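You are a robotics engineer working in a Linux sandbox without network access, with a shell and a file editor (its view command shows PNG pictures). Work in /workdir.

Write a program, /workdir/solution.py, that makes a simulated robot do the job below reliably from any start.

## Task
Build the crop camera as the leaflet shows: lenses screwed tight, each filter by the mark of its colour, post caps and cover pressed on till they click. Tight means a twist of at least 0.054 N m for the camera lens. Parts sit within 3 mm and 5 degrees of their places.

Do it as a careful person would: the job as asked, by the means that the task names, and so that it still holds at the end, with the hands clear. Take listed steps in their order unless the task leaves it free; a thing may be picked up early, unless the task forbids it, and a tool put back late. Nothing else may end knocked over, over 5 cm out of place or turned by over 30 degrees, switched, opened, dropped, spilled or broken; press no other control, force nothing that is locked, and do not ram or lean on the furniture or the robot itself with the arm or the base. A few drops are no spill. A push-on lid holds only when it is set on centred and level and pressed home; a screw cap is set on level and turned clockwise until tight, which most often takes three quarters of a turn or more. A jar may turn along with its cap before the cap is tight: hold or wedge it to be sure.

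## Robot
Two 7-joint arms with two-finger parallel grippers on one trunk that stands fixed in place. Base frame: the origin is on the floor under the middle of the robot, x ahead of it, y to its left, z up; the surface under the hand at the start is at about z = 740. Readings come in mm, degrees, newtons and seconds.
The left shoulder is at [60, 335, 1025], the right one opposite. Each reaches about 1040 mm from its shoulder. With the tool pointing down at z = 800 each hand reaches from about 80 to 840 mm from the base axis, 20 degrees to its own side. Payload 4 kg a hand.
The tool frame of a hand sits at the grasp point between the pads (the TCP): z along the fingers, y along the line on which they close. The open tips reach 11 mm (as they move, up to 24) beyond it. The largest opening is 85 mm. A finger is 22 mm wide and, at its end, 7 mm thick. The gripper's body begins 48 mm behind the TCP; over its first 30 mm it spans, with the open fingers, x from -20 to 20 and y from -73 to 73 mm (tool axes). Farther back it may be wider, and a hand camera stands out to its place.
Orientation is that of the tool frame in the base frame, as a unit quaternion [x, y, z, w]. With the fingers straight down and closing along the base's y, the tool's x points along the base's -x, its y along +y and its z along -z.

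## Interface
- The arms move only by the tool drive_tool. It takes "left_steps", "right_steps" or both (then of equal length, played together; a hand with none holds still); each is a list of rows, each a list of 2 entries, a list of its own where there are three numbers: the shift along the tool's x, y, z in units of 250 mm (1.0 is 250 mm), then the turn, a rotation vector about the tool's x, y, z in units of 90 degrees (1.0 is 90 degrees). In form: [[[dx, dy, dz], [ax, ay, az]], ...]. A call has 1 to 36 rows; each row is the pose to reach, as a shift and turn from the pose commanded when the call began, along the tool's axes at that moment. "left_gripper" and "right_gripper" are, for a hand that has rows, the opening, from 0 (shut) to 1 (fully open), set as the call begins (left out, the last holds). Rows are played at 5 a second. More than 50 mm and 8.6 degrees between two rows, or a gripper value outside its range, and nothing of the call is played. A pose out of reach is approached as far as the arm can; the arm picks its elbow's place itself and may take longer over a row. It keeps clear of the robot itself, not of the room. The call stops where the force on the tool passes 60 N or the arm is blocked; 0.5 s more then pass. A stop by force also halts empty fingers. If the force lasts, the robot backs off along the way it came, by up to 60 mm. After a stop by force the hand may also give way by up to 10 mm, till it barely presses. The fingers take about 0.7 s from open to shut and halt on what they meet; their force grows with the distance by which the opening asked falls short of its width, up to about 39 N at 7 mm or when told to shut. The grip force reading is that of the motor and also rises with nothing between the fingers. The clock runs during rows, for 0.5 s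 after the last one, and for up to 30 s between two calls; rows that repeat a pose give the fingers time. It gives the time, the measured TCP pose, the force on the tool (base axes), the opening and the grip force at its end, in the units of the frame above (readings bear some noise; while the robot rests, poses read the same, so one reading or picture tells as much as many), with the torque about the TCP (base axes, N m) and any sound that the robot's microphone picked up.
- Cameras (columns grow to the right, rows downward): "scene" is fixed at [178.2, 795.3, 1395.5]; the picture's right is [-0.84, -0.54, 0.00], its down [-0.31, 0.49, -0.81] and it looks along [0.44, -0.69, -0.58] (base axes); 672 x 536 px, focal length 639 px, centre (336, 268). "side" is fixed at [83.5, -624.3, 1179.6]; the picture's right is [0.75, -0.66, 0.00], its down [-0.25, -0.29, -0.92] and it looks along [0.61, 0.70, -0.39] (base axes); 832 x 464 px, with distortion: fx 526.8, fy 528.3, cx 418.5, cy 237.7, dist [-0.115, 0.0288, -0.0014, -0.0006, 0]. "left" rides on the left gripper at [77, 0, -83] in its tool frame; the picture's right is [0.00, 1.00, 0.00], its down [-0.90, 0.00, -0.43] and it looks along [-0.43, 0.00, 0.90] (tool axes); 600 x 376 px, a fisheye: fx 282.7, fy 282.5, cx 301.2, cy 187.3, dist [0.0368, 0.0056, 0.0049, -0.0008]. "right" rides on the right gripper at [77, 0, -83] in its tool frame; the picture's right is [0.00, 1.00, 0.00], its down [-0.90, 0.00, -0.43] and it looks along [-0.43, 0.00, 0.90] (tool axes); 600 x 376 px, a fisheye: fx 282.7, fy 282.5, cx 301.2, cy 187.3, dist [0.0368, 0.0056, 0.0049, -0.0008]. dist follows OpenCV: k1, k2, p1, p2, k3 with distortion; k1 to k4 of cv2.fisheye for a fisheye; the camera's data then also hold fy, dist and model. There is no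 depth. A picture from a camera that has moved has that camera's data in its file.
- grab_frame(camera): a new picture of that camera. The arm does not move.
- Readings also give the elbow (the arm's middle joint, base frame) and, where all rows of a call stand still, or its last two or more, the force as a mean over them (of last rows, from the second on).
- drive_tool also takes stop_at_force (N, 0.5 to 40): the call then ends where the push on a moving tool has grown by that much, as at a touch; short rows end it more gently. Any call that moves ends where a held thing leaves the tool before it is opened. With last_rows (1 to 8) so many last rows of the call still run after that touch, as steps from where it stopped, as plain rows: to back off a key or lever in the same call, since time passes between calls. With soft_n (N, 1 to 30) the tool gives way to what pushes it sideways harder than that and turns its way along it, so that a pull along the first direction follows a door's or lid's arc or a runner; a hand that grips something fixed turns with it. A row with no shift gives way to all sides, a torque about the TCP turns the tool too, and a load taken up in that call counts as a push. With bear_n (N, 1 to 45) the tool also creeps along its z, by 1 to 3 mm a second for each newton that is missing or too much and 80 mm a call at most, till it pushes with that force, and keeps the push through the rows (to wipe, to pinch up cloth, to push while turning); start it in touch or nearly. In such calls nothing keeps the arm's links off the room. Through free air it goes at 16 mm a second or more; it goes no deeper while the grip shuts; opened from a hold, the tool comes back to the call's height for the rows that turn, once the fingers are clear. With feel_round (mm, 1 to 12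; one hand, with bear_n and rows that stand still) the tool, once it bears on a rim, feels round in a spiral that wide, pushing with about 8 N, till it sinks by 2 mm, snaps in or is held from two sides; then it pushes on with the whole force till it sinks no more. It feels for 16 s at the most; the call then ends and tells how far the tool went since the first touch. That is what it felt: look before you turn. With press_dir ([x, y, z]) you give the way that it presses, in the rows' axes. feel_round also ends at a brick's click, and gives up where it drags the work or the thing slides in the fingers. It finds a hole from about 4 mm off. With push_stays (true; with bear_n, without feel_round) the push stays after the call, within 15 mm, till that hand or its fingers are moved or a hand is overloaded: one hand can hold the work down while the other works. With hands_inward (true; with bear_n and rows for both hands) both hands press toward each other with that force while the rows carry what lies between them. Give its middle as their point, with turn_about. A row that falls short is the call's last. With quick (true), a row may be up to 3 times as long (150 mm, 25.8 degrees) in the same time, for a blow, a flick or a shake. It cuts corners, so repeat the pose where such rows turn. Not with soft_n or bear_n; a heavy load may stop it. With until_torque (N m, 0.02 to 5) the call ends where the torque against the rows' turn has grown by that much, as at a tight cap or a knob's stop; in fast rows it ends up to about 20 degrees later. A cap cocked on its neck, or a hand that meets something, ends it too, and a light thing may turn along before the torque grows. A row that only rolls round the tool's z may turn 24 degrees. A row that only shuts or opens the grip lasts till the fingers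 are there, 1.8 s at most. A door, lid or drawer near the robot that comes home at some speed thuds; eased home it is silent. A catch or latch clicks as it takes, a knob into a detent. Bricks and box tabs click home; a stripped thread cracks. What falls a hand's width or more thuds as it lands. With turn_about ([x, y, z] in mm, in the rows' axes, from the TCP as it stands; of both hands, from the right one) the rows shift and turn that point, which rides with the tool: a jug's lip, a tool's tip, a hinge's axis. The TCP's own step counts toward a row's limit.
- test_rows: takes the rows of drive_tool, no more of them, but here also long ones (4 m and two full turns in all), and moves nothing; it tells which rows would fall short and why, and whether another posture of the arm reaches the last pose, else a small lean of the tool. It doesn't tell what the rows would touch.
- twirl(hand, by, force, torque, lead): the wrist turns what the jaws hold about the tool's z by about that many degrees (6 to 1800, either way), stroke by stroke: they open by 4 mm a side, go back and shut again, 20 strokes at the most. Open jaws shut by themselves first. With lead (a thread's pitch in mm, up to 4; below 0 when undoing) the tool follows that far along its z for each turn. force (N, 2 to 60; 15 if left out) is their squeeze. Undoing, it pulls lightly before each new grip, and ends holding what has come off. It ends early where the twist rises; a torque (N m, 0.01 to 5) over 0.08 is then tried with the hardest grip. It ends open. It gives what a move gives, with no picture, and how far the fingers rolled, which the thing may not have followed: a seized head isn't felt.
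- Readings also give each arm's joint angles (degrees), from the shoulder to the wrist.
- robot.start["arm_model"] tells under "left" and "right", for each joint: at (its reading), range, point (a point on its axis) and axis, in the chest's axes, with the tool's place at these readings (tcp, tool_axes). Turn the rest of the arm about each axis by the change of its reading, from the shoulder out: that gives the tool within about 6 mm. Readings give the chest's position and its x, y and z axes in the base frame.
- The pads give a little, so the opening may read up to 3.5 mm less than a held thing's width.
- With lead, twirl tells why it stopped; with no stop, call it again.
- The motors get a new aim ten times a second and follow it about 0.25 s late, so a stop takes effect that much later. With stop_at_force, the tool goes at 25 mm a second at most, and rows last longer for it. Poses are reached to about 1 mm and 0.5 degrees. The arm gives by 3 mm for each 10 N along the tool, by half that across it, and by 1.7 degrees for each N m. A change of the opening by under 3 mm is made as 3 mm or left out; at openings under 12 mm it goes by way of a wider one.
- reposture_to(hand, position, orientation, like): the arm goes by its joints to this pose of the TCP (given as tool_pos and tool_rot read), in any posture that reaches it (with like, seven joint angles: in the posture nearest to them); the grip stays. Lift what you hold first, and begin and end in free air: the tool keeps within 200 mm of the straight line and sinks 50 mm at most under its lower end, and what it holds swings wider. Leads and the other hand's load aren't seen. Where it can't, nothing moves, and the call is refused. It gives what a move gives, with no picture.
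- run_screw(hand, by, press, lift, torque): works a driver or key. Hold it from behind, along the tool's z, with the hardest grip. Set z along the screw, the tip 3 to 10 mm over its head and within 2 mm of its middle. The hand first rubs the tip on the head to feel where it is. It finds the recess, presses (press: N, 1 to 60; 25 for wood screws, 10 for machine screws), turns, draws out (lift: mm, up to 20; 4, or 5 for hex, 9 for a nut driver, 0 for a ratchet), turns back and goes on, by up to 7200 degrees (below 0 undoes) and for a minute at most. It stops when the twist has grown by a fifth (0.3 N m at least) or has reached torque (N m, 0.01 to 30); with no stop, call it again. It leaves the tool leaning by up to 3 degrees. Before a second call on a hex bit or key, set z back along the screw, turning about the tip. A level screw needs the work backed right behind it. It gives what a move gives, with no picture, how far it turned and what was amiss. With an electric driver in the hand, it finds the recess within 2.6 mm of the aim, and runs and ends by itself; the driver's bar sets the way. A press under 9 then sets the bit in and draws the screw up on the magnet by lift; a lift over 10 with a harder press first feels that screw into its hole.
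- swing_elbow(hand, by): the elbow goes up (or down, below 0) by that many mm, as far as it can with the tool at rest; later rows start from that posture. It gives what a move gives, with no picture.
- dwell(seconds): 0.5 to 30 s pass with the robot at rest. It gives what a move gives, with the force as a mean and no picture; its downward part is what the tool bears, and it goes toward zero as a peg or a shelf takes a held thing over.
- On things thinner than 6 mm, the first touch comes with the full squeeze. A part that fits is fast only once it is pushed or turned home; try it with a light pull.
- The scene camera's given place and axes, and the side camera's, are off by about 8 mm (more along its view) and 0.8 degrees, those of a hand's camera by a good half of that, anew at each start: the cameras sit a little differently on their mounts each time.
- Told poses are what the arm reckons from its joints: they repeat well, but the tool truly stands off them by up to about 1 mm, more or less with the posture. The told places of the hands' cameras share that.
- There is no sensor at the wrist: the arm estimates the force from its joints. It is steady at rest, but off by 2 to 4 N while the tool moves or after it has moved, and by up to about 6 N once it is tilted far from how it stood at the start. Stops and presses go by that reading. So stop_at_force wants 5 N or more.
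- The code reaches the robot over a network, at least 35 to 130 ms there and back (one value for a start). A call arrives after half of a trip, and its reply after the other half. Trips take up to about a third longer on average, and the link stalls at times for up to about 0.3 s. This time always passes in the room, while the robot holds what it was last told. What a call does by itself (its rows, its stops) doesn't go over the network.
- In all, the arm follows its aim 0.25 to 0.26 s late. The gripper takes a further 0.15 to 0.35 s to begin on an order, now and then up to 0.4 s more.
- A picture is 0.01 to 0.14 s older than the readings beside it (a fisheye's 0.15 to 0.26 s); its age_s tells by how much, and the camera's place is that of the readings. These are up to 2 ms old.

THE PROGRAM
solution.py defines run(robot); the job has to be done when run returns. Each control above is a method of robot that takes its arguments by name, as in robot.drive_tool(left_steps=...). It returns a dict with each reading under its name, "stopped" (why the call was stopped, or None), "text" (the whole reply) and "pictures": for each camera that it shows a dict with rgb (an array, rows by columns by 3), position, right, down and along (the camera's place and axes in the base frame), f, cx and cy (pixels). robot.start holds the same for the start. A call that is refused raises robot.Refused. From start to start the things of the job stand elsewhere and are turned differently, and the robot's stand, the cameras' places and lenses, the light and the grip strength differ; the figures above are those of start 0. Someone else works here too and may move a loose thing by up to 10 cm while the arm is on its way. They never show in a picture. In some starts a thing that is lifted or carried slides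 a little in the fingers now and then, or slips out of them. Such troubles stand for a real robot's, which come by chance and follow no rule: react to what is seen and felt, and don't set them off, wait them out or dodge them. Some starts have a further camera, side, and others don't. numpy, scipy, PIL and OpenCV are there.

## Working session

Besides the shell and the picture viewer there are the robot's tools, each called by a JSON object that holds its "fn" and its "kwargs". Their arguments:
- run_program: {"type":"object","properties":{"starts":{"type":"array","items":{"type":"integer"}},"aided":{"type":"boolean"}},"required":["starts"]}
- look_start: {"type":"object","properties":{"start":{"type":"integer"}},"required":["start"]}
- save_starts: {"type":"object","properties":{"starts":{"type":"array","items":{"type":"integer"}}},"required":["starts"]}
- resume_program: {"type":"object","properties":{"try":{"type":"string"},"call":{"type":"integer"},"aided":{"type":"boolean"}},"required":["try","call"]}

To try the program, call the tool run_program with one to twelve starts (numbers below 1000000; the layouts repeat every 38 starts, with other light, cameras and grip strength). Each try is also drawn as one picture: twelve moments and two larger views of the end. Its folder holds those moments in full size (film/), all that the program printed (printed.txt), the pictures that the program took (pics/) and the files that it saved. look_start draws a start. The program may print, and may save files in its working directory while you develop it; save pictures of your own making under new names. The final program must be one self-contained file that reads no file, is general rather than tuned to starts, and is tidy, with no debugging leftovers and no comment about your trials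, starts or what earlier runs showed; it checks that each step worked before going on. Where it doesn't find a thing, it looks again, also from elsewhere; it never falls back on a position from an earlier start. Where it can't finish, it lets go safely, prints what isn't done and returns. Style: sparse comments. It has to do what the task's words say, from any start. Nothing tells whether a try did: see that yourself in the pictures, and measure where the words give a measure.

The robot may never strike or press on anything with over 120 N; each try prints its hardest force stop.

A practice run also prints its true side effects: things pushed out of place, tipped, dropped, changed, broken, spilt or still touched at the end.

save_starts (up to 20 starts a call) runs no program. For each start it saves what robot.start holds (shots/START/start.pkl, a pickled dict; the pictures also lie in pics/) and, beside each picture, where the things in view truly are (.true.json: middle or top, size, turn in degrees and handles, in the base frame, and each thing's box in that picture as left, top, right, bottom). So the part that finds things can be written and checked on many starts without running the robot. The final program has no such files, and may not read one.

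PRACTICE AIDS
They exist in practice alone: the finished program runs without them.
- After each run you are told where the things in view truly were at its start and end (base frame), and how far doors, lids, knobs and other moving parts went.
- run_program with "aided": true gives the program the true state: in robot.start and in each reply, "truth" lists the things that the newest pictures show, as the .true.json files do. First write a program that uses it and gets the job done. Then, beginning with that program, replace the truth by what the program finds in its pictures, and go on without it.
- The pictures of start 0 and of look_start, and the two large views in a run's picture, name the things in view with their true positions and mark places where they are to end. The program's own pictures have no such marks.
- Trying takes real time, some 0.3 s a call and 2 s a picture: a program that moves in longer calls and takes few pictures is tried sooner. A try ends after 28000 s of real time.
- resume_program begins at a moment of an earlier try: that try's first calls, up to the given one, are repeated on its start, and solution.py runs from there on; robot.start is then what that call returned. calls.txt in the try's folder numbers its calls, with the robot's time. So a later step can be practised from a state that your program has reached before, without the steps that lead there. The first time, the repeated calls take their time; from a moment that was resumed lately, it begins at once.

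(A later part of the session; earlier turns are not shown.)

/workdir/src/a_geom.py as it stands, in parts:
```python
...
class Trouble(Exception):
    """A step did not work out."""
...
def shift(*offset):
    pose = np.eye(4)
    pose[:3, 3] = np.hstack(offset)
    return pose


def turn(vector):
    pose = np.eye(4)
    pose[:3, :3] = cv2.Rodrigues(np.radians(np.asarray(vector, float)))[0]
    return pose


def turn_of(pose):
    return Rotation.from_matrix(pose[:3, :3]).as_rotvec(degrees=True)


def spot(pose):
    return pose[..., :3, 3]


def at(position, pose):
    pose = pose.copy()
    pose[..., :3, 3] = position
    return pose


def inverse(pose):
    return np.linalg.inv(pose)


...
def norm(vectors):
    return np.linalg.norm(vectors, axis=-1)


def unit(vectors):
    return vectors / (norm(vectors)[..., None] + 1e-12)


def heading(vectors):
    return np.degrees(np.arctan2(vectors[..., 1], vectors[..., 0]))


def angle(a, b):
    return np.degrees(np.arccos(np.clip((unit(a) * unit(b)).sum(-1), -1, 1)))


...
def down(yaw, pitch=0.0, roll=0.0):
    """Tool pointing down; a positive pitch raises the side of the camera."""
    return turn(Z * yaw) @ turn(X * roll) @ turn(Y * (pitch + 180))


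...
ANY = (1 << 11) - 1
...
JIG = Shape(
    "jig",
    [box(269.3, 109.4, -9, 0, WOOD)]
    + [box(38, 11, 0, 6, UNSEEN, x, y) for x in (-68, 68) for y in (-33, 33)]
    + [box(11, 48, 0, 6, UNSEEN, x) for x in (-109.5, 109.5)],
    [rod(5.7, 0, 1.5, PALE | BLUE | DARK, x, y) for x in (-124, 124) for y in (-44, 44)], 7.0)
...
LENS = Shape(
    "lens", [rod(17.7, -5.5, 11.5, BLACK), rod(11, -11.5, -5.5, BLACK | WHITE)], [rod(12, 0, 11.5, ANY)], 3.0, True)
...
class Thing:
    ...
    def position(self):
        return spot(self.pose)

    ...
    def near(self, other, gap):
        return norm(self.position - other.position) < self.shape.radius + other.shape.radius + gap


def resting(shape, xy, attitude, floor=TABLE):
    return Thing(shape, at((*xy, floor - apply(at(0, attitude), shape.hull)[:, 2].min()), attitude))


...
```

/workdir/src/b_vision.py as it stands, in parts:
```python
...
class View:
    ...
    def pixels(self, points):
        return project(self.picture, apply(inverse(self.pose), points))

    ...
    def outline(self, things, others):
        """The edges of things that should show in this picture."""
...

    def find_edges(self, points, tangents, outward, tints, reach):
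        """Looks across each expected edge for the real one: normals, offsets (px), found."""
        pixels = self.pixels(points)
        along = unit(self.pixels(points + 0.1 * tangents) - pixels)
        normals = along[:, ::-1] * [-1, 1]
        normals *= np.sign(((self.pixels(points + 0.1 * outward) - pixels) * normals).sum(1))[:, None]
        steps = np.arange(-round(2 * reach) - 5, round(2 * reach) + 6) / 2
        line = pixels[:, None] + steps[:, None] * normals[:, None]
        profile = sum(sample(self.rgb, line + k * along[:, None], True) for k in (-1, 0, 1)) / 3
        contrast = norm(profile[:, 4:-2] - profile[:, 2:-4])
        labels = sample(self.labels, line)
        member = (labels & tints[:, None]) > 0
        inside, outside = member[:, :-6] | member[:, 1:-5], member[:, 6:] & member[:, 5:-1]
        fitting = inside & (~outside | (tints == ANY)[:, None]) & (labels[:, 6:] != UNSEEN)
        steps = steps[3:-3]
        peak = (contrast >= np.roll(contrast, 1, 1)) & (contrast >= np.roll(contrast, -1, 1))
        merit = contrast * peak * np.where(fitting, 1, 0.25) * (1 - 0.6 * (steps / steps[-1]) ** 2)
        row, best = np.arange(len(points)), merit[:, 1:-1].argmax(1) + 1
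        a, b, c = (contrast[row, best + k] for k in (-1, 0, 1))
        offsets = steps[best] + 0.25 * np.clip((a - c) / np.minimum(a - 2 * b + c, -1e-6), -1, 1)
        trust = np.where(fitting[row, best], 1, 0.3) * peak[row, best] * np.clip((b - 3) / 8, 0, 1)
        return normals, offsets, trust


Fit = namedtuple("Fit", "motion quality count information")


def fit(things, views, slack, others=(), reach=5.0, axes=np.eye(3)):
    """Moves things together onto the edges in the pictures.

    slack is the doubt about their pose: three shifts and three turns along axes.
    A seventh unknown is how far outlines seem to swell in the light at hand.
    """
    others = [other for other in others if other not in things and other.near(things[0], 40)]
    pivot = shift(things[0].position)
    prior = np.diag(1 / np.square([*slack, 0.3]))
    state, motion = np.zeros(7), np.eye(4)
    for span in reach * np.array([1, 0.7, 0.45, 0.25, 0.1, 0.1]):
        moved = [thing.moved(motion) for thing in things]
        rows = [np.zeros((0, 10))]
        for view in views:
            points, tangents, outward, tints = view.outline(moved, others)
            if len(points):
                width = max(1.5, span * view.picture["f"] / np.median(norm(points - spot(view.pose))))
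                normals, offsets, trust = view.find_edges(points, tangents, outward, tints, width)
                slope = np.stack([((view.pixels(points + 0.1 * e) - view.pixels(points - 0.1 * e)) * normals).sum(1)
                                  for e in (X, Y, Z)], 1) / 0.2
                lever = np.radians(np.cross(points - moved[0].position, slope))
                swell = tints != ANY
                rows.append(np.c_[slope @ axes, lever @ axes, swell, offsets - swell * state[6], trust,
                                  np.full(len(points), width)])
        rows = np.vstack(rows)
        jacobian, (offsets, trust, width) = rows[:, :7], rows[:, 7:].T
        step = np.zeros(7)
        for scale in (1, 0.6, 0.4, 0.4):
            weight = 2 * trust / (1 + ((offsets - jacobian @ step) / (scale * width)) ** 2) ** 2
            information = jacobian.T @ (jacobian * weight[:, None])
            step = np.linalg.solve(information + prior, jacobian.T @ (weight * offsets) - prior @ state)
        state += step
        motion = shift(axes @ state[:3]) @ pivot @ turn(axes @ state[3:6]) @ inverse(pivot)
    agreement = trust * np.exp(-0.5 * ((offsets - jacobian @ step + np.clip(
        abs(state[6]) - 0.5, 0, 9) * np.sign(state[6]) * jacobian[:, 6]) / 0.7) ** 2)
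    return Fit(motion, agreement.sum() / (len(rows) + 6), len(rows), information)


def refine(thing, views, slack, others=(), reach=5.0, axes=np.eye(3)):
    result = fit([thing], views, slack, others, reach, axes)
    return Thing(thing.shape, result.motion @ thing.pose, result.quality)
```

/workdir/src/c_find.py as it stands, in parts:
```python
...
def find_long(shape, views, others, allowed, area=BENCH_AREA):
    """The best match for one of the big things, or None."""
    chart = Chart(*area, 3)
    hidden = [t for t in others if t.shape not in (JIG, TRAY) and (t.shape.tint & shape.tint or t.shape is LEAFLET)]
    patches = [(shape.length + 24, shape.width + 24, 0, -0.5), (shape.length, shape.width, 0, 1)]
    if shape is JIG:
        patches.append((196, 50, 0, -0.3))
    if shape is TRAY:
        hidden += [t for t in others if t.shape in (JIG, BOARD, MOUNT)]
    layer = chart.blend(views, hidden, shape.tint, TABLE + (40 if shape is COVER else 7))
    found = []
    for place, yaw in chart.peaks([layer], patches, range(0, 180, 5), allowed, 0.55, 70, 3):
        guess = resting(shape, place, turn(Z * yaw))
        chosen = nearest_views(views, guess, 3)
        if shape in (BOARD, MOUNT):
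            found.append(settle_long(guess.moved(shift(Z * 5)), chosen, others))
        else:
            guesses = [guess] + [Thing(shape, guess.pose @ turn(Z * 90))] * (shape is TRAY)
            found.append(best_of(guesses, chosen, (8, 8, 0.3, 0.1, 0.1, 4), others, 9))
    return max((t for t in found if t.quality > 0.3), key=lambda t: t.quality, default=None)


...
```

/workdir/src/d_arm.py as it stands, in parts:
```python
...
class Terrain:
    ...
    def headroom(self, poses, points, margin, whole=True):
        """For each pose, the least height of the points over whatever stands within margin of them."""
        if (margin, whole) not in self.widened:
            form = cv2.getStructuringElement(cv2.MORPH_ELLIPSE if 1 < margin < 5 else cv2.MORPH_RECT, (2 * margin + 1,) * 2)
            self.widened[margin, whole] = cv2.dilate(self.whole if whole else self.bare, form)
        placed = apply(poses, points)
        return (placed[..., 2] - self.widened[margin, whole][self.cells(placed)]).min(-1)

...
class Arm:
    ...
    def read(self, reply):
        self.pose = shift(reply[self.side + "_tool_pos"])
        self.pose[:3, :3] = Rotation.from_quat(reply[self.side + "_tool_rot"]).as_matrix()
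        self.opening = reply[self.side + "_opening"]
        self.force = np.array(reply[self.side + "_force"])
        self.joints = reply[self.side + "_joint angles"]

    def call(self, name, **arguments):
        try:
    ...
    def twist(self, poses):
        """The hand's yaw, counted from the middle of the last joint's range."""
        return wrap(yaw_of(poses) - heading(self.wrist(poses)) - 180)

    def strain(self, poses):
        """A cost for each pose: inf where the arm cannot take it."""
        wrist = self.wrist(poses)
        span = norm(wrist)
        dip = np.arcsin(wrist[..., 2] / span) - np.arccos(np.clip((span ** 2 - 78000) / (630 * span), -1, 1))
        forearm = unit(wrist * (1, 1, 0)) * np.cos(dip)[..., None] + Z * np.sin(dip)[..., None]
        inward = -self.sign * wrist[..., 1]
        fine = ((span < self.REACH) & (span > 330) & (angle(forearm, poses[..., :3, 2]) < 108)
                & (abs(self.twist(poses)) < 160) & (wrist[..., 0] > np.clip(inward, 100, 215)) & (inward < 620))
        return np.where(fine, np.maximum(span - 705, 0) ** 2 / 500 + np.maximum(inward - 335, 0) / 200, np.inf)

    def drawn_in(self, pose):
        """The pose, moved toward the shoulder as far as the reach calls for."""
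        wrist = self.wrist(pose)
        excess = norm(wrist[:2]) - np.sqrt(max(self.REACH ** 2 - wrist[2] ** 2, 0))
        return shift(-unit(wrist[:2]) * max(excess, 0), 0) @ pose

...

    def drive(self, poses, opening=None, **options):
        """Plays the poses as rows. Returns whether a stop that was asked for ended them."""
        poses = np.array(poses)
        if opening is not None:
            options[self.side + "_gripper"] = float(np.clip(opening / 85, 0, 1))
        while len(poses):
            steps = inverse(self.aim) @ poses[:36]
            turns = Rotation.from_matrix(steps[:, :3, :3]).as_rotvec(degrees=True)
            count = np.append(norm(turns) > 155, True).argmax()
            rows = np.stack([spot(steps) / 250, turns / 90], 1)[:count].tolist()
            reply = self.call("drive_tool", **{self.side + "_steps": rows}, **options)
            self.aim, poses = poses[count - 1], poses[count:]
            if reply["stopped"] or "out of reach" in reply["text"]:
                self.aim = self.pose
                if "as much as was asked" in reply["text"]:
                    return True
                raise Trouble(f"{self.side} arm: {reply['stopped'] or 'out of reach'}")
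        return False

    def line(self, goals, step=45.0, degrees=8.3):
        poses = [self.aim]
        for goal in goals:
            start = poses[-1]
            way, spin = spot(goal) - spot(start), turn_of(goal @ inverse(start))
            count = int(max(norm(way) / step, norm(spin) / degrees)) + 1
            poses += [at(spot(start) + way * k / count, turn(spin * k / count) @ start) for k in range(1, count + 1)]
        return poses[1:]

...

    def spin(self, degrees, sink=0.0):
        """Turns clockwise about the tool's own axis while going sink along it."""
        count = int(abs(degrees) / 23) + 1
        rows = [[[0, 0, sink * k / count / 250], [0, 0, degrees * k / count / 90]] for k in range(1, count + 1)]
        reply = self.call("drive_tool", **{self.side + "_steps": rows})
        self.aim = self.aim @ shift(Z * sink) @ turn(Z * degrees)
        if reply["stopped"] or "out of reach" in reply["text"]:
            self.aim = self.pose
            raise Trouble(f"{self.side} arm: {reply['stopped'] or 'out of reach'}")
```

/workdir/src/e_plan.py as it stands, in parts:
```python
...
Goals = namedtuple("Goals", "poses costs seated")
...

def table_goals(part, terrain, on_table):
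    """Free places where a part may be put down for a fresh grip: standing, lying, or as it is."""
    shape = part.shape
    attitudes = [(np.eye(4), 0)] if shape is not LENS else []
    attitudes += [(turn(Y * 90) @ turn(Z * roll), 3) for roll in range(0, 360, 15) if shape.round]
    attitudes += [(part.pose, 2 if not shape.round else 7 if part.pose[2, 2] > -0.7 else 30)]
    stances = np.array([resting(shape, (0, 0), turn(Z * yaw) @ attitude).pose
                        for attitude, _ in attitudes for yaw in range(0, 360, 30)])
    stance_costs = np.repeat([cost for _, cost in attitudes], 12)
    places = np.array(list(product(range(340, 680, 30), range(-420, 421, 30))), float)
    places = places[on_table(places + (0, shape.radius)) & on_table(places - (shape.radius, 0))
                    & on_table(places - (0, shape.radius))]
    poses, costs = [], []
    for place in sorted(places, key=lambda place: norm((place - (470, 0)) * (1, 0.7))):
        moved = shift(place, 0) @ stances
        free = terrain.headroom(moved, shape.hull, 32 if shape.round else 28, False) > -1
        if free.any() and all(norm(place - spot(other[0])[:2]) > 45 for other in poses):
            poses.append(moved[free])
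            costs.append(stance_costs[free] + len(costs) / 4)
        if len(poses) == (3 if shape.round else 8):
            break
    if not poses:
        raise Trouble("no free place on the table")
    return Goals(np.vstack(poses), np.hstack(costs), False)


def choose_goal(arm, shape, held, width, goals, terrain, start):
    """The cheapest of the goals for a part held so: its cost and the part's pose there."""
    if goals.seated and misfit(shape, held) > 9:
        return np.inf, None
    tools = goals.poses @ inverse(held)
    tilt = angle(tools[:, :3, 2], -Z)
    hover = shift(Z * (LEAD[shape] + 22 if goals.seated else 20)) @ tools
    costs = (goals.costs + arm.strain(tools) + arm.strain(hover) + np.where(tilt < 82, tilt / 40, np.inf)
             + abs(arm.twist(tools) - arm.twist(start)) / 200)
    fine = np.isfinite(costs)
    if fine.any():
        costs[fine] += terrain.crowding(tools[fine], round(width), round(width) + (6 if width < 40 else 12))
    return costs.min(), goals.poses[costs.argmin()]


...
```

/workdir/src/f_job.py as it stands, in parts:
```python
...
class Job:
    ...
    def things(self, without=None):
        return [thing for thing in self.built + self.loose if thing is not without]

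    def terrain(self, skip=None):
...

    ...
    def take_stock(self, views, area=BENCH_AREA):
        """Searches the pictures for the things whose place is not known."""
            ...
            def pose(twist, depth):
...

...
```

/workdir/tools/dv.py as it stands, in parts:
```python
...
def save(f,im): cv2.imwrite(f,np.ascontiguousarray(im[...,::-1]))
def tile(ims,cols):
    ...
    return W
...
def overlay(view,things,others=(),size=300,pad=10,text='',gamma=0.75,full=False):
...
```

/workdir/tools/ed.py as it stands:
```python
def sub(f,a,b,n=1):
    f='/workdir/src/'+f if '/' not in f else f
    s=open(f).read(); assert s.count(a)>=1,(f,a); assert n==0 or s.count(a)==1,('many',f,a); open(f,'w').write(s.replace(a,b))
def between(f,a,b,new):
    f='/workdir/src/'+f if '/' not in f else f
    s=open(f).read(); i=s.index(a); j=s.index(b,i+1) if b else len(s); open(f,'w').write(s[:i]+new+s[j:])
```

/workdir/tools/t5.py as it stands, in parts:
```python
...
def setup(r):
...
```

```bash
cd /workdir && python3 - <<'E'
exec(open('tools/ed.py').read())
sub('b_vision.py','def find_edges(self, points, tangents, outward, tints, reach):','def find_edges(self, points, tangents, outward, tints, reach, nudge=0):')
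sub('b_vision.py','line = pixels[:, None] + steps','line = (pixels + nudge)[:, None] + steps')
between('b_vision.py','Fit = namedtuple','def refine(','''Fit = namedtuple("Fit", "motion quality count information")


def fit(things, views, slack, others=(), reach=5.0, axes=np.eye(3)):
    """Moves things together onto the edges in the pictures.

    slack is the doubt about their pose: three shifts and three turns along axes. Further unknowns are how far
    outlines seem to swell in the light at hand, and how many pixels each picture is out of line with the first.
    """
    others = [other for other in others if other not in things and other.near(things[0], 40)]
    pivot = shift(things[0].position)
    prior = np.diag(1 / np.square([*slack, 0.3, 0.01, 0.01] + [0.6, 0.6] * (len(views) - 1)))
    state, motion = np.zeros(len(prior)), np.eye(4)
    for span in reach * np.array([1, 0.7, 0.45, 0.25, 0.1, 0.1]):
        moved = [thing.moved(motion) for thing in things]
        rows = [np.zeros((0, len(state) + 3))]
        for view, nudge, which in zip(views, state[7:].reshape(-1, 2), np.eye(len(views))):
            points, tangents, outward, tints = view.outline(moved, others)
            if len(points):
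                width = max(1.5, span * view.picture["f"] / np.median(norm(points - spot(view.pose))))
                normals, offsets, trust = view.find_edges(points, tangents, outward, tints, width, nudge)
                slope = np.stack([((view.pixels(points + 0.1 * e) - view.pixels(points - 0.1 * e)) * normals).sum(1)
                                  for e in (X, Y, Z)], 1) / 0.2
                lever = np.radians(np.cross(points - moved[0].position, slope))
                swell = tints != ANY
                rows.append(np.c_[slope @ axes, lever @ axes, swell, np.kron(which, normals),
                                  offsets - swell * state[6], trust, np.full(len(points), width)])
        rows = np.vstack(rows)
        jacobian, (offsets, trust, width) = rows[:, :-3], rows[:, -3:].T
        step = np.zeros(len(state))
        for scale in (1, 0.6, 0.4, 0.4):
            weight = 2 * trust / (1 + ((offsets - jacobian @ step) / (scale * width)) ** 2) ** 2
            information = jacobian.T @ (jacobian * weight[:, None])
            step = np.linalg.solve(information + prior, jacobian.T @ (weight * offsets) - prior @ state)
        state += step
        motion = shift(axes @ state[:3]) @ pivot @ turn(axes @ state[3:6]) @ inverse(pivot)
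    undue_swell = state[6] - np.clip(state[6], -0.5, 0.5)
    agreement = trust * np.exp(-0.5 * ((offsets - jacobian @ step + undue_swell * jacobian[:, 6]) / 0.7) ** 2)
    return Fit(motion, agreement.sum() / (len(rows) + 6), len(rows), information[:7, :7])


''')
E
cat > /tmp/f.sh <<'E'
grep -vE "stock|rack|tray|leaflet" | awk '/filter|cap/ && / t0 .*t0 /{n++; q=$0; sub(/.* q/,"",q); if (substr(q,1,4)+0>0.45) next} {print}'
E
python3 tools/t5.py 013_start38 013_start39 013_start40 013_start41 > /tmp/a.txt 2>&1 & python3 tools/t5.py 013_start42 016_start0 016_start4 016_start6 > /tmp/b.txt 2>&1; wait; cat /tmp/a.txt /tmp/b.txt | bash /tmp/f.sh
```

```text
== 013_start38
      <cover q0.75 836.6,-172.7,761.5 t0 y107 | ERR 0.6,0.3,-0.5 t0 y107>
      <board q0.66 487.9,300.5,744.6 t0 y-79 | ERR -1.1,0.5,-0.4 t0 y-79>
      <lens mount q0.73 703.9,432.9,750.4 t5 y40 | ERR 0.9,0.9,-0.6 t5 y-140>
      <lens q0.60 533.7,-74.9,748.6 t90 y-119 | ERR -0.3,-0.9,-0.4 t90 y-120>
      <lens q0.60 610.3,-148.0,754.4 t0 y-53 | ERR 0.3,0.0,0.4 t0 y-90>
      <lens q0.58 659.1,-113.0,748.9 t90 y-123 | ERR 0.1,-0.0,-0.1 t90 y-122>
      <lens q0.35 615.2,-1.7,748.7 t90 y-115 | ERR -0.8,-4.7,-2.3 t103 y-66> 
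10.438359022140503
== 013_start39
      <cover q0.82 788.5,-212.0,761.1 t0 y96 | ERR 0.5,-0.0,-0.9 t0 y-84>
      <board q0.48 569.4,233.7,750.8 t6 y40 | ERR 3.4,-2.3,-1.2 t5 y40>
      <lens mount q0.65 787.0,60.6,744.2 t1 y74 | ERR 0.0,-0.4,-0.8 t0 y-107>
      <lens q0.80 786.5,-413.5,748.7 t90 y64 | ERR 0.5,-0.5,-0.3 t90 y65>
      <lens q0.63 719.2,-388.1,748.7 t90 y-26 | ERR 0.2,-1.1,-0.3 t90 y-26>
      <lens q0.54 610.2,-244.6,748.7 t90 y153 | ERR 2.2,2.4,-0.3 t90 y150>
      <lens q0.50 717.8,-201.2,748.7 t90 y-90 | ERR 1.8,-2.2,-0.3 t90 y91> 
11.040014505386353
== 013_start40
      <cover q0.71 746.5,-330.4,761.5 t0 y109 | ERR -0.5,-1.4,-0.5 t0 y-71>
      <board q0.60 342.0,199.4,745.4 t1 y80 | ERR -1.0,-0.6,0.4 t0 y80>
      <lens mount q0.70 617.0,262.3,756.8 t4 y96 | ERR 0.0,-1.7,-0.2 t0 y-84>
      <lens q0.73 527.0,-338.5,748.7 t90 y-40 | ERR -1.0,-0.5,-0.3 t90 y-39>
      <lens q0.66 670.0,-170.8,748.6 t90 y93 | ERR -1.0,-1.8,-0.4 t90 y-175>
      <lens q0.63 649.4,-412.1,748.7 t90 y134 | ERR -1.6,-1.1,-0.3 t90 y132>
      <lens q0.62 578.7,-228.7,749.4 t102 y-180 | ERR 0.7,-7.7,0.4 t90 y106> 
10.79932951927185
== 013_start41
      <cover q0.76 783.0,-237.7,761.6 t0 y85 | ERR 1.0,-0.7,-0.4 t0 y-96>
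      <board q0.64 593.1,275.9,753.9 t6 y-4 | ERR 0.1,-0.1,-0.1 t5 y-4>
      <lens mount q0.58 813.9,281.9,750.3 t30 y49 | ERR 0.9,-0.1,-0.7 t29 y-131>
      <lens q0.59 607.4,13.0,748.6 t90 y168 | ERR 0.4,-0.0,-0.4 t90 y169>
      <lens q0.56 698.5,-339.5,748.6 t90 y36 | ERR 1.5,-0.5,-0.4 t90 y35>
      <lens q0.49 711.4,-248.4,754.3 t0 y173 | ERR 1.4,-0.4,0.3 t0 y-90>
      <lens q0.44 711.6,-204.0,754.4 t0 y-156 | ERR 1.6,-1.0,0.4 t0 y-90> 
11.099098920822144
== 013_start42
      <board q0.62 775.6,134.0,745.4 t1 y81 | ERR -1.4,1.0,0.4 t0 y81>
      <lens mount q0.71 490.1,132.5,744.9 t1 y129 | ERR -0.9,0.5,-0.1 t0 y129>
      <purple filter q0.51 670.9,-515.2,752.4 t90 y-62 | ERR -3.1,5.8,6.4 t0 y-130>
      <lens q0.54 625.3,-379.3,748.7 t90 y147 | ERR -0.7,0.7,-0.3 t90 y145>
      <lens q0.48 626.3,-338.1,748.7 t90 y-8 | ERR -0.7,0.9,-0.3 t90 y-9>
      <lens q0.48 690.1,-287.0,748.7 t90 y0 | ERR -2.9,-2.0,-0.3 t90 y-159>
      <lens q0.30 734.0,-506.8,748.7 t90 y97 | ERR -21.0,0.2,-0.3 t90 y157> 
10.35997986793518
== 016_start0
      <cover q0.77 836.4,-173.2,761.6 t0 y107 | ERR 0.4,-0.2,-0.4 t0 y107>
      <board q0.71 488.3,300.5,745.0 t0 y-79 | ERR -0.7,0.5,0.0 t0 y-79>
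      <lens mount q0.74 703.6,432.2,750.9 t5 y40 | ERR 0.6,0.2,-0.1 t5 y-140>
      <lens q0.62 533.4,-74.8,748.7 t90 y-120 | ERR -0.6,-0.8,-0.3 t90 y-120>
      <lens q0.58 658.8,-114.7,749.1 t90 y-121 | ERR -0.2,-1.7,0.1 t90 y-122>
      <lens q0.55 609.6,-148.2,754.4 t0 y11 | ERR -0.4,-0.2,0.4 t0 y-90>
      <lens q0.47 616.4,0.8,748.6 t90 y65 | ERR 0.4,-2.2,-2.4 t103 y-66> 
10.050972700119019
== 016_start4
      <cover q0.72 900.0,-357.5,761.7 t0 y177 | ERR -0.0,0.5,-0.3 t0 y-3>
      <board q0.72 776.5,133.5,745.1 t1 y81 | ERR -0.5,0.5,0.1 t0 y81>
      <lens mount q0.74 490.5,132.2,745.3 t1 y129 | ERR -0.5,0.2,0.3 t0 y129>
      <lens q0.58 626.3,-338.2,748.6 t90 y-10 | ERR -0.7,0.8,-0.4 t90 y-9>
      <lens q0.55 754.8,-508.0,748.7 t90 y163 | ERR -0.2,-1.0,-0.3 t90 y157>
      <lens q0.51 625.2,-379.3,748.7 t90 y148 | ERR -0.8,0.7,-0.3 t90 y145>
      <lens q0.51 693.2,-285.3,748.8 t90 y-162 | ERR 0.2,-0.3,-0.2 t90 y-159>
      <lens q0.45 1038.9,328.5,748.7 t90 y90 | ERR 345.9,613.5,-0.3 t90 y-159> 
9.629327774047852
== 016_start6
      <cover q0.83 782.9,-129.4,761.7 t0 y69 | ERR -0.1,-0.4,-0.3 t0 y-111>
      <board q0.69 773.5,283.6,744.9 t0 y-83 | ERR 0.5,1.6,-0.1 t0 y-83>
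      <lens mount q0.72 398.1,332.0,743.7 t4 y150 | ERR 0.1,1.0,-1.3 t0 y-30>
      <yellow filter q0.36 584.2,-33.1,746.0 t0 y84 | ERR 0.2,-1.1,-0.0 t0 y-77>
      <lens q0.70 612.8,-286.9,748.7 t90 y103 | ERR -0.2,0.1,-0.3 t90 y103>
      <lens q0.62 659.9,-108.6,754.3 t0 y45 | ERR -0.1,-0.6,0.3 t0 y-90>
      <lens q0.60 624.8,-169.1,748.7 t90 y-117 | ERR -0.2,-0.1,-0.3 t90 y-115>
      <lens q0.54 660.3,-153.1,754.4 t0 y-4 | ERR 0.3,-0.1,0.4 t0 y-90> 
10.984449625015259
```

```bash
cd /workdir && cat > /tmp/x.py <<'E'
exec(open('tools/t5.py').read().split("\nif __name__")[0])
job,V,T=setup('013_start42')
for v in V: print(spot(inverse(v.told)@v.pose),turn_of(inverse(v.told)@v.pose),spot(v.pose),fit(job.built,[v],(3,3,.3,.1,.1,1),reach=5)[1:3], spot(fit(job.built,[v],(3,3,.3,.1,.1,1),reach=5).motion@job.frame))
job.take_stock(V)
save('v/a.png',tile([overlay(v,job.things(),size=(600,376),full=True) for v in V[3:6]+V[:1]],2))
E
python3 /tmp/x.py | head -14
```

```text
[ 3.3  1.  -2.2] [ 0.  -0.3  0.2] [ 490.7  233.5 1062.4] (np.float64(0.5239162813520344), 142) [661.1 -50.9 749. ]
[ 3.3  1.  -2.2] [ 0.  -0.3  0.2] [ 596.5  300.5 1062.3] (np.float64(0.0), 0) [659.6 -48.9 749. ]
[ 3.3  1.  -2.2] [ 0.  -0.3  0.2] [ 719.5  256.6 1062. ] (np.float64(0.7395322441431428), 291) [660.2 -49.8 749.1]
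[ 3.3  1.  -2.2] [ 0.  -0.3  0.2] [604.6   8.  981.3] (np.float64(0.7542347393568806), 273) [660.  -49.9 749.2]
[ 3.3  1.  -2.2] [ 0.  -0.3  0.2] [679.5 -53.2 931.6] (np.float64(0.8212714248804085), 250) [660.  -50.3 748.8]
[ 3.3  1.  -2.2] [ 0.  -0.3  0.2] [614.3 -42.8 971.3] (np.float64(0.7981708225188294), 256) [659.8 -49.8 748.6]
[-3.5  2.1 -4.1] [-0.2 -0.3  0.3] [ 492.4 -233.6 1064.1] (np.float64(0.7221443825632737), 155) [659.3 -49.  749.1]
[-3.5  2.1 -4.1] [-0.2 -0.3  0.3] [ 518.  -251.7 1064.3] (np.float64(0.6527477439039965), 275) [658.1 -49.3 748.9]
[-3.5  2.1 -4.1] [-0.2 -0.3  0.3] [ 517.5 -252.7 1064.1] (np.float64(0.6545561659846858), 277) [658.4 -49.7 748.9]
[-3.5  2.1 -4.1] [-0.2 -0.3  0.3] [654.7 -73.2 983.4] (np.float64(0.820792409989451), 273) [659.5 -49.4 749. ]
[-3.5  2.1 -4.1] [-0.2 -0.3  0.3] [678.  -47.1 933.7] (np.float64(0.8045560647265552), 253) [659.5 -48.4 749.2]
[-3.5  2.1 -4.1] [-0.2 -0.3  0.3] [644.  -39.2 973.8] (np.float64(0.800038570989339), 273) [660.1 -49.5 749.4]
    stock
      <leaflet q0.42 866.0,104.3,742.3 t61 y-93>
```

View /workdir/v/a.png

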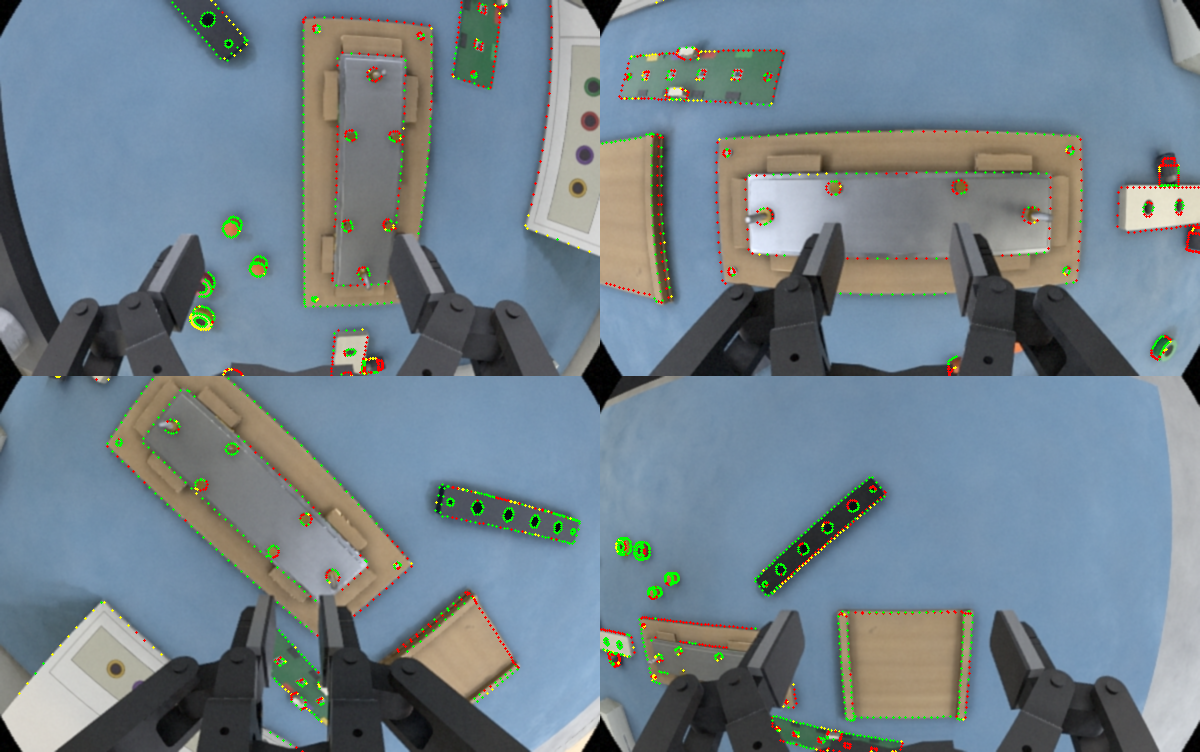

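```bash
cd /workdir && python3 - <<'E'
exec(open('tools/ed.py').read())
# jig threshold
sub('c_find.py','''    return max((t for t in found if t.quality > 0.3), key=lambda t: t.quality, default=None)''',
'''    least = 0.2 if shape is JIG else 0.3
    return max((t for t in found if t.quality > least), key=lambda t: t.quality, default=None)''')
between('d_arm.py','    def strain(self','    def drawn_in','''    def strain(self, poses):
        """A cost for each pose: inf where the arm cannot take it, or only with the wrist nearly straight."""
        wrist, pointing = self.wrist(poses), poses[..., :3, 2]
        span = norm(wrist)
        crook = np.arccos(np.clip((span ** 2 - 78000) / (630 * span), -1, 1))
        dip = np.arcsin(wrist[..., 2] / span) - crook
        forearm = unit(wrist * (1, 1, 0)) * np.cos(dip)[..., None] + Z * np.sin(dip)[..., None]
        bend = angle(wrist, pointing) - np.degrees(crook)
        inward = -self.sign * wrist[..., 1]
        fine = ((span < self.REACH) & (span > 330) & (angle(forearm, pointing) < 108) & (bend > 15)
                & (abs(self.twist(poses)) < 160) & (wrist[..., 0] > np.clip(inward, 100, 215)) & (inward < 620))
        return np.where(fine, np.maximum(span - 705, 0) ** 2 / 500 + np.maximum(inward - 335, 0) / 200
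                        + np.maximum(30 - bend, 0) / 10, np.inf)

''')
sub('d_arm.py','''        self.joints = reply[self.side + "_joint angles"]
''','''        self.joints = reply[self.side + "_joint angles"]
        self.elbow = reply[self.side + "_elbow"]
''')
between('d_arm.py','    def spin(self',None,'''    def spin(self, degrees, sink=0.0, **options):
        """Turns clockwise about the tool's own axis while going sink along it."""
        shares = np.linspace(0, 1, int(abs(degrees) / 23) + 2)[1:]
        rows = [[[0, 0, sink * share / 250], [0, 0, degrees * share / 90]] for share in shares]
        return self.play(rows, self.aim @ shift(Z * sink) @ turn(Z * degrees), options)
''')
between('d_arm.py','    def drive(self','    def line(self','''    def play(self, rows, end, options):
        """Returns whether a stop that was asked for ended the rows."""
        reply = self.call("drive_tool", **{self.side + "_steps": rows}, **options)
        if not reply["stopped"] and "out of reach" not in reply["text"]:
            self.aim = end
            return False
        self.aim = self.pose
        if "as was asked" not in reply["text"]:
            raise Trouble(f"{self.side} arm: {reply['stopped'] or 'out of reach'}")
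        return True

    def drive(self, poses, opening=None, **options):
        poses = np.array(poses)
        if opening is not None:
            options[self.side + "_gripper"] = float(np.clip(opening / 85, 0, 1))
        while len(poses):
            steps = inverse(self.aim) @ poses[:36]
            turns = Rotation.from_matrix(steps[:, :3, :3]).as_rotvec(degrees=True)
            count = np.append(norm(turns) > 155, True).argmax()
            if self.play(np.stack([spot(steps) / 250, turns / 90], 1)[:count].tolist(), poses[count - 1], options):
                return True
            poses = poses[count:]
        return False

''')
between('e_plan.py','def table_goals','def choose_goal','''def table_goals(part, terrain, on_table, arms):
    """Free places where a part may be put down for a fresh grip: standing, lying, or as it is."""
    shape = part.shape
    attitudes = [(np.eye(4), 0), (part.pose, 2 if not shape.round else 9 if part.pose[2, 2] > -0.7 else 30)]
    attitudes += [(turn(Y * 90) @ turn(Z * roll), 3) for roll in range(0, 360, 15) if shape.round]
    stances = np.array([resting(shape, (0, 0), turn(Z * yaw) @ attitude).pose
                        for attitude, _ in attitudes for yaw in range(0, 360, 15 if shape.round else 30)])
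    stance_costs = np.repeat([cost for _, cost in attitudes], len(stances) // len(attitudes))
    places = np.array(list(product(range(340, 700, 30), range(-420, 421, 30))), float)
    places = places[on_table(places + (0, shape.radius)) & on_table(places - (shape.radius, 0))
                    & on_table(places - (0, shape.radius))]
    favourite = (560, np.clip(part.position[1], -120, 120)) if shape is LENS else (470, 0)
    poses, costs = [], []
    for place in sorted(places, key=lambda place: norm((place - favourite) * (1, 0.7))):
        if any(norm(place - spot(other[0])[:2]) < 45 for other in poses):
            continue
        moved = shift(place, 0) @ stances
        cost = stance_costs + len(costs) / 4 + later_strain(moved, arms) * shape.round
        free = np.isfinite(cost) & (terrain.headroom(moved, shape.hull, 32 if shape.round else 28, False) > -1)
        if free.any():
            poses.append(moved[free])
            costs.append(cost[free])
        if len(poses) == 8:
            break
    if not poses:
        raise Trouble("no free place on the table")
    return Goals(np.vstack(poses), np.hstack(costs), False)


def later_strain(stances, arms):
    """A lying part will have to be taken aslant, from its top end."""
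    lying = abs(stances[:, 2, 2]) < 0.7
    slanted = np.array([down(yaw, -35) for yaw in heading(stances[:, :3, 2])]) @ shift(Z * -18)
    poses = at(spot(stances) + spot(slanted), slanted)
    return np.where(lying, np.minimum(np.min([arm.strain(poses) for arm in arms], 0), 1e3), 0)


''')
E
python3 - <<'E'
exec(open('/workdir/tools/dv.py').read())
for p in (-35,35): print(down(0,p)[:3,2],down(0,p)[:3,0])
E
```

```text
[ 0.57  0.   -0.82] [-0.82  0.   -0.57]
[-0.57  0.   -0.82] [-0.82  0.    0.57]
```

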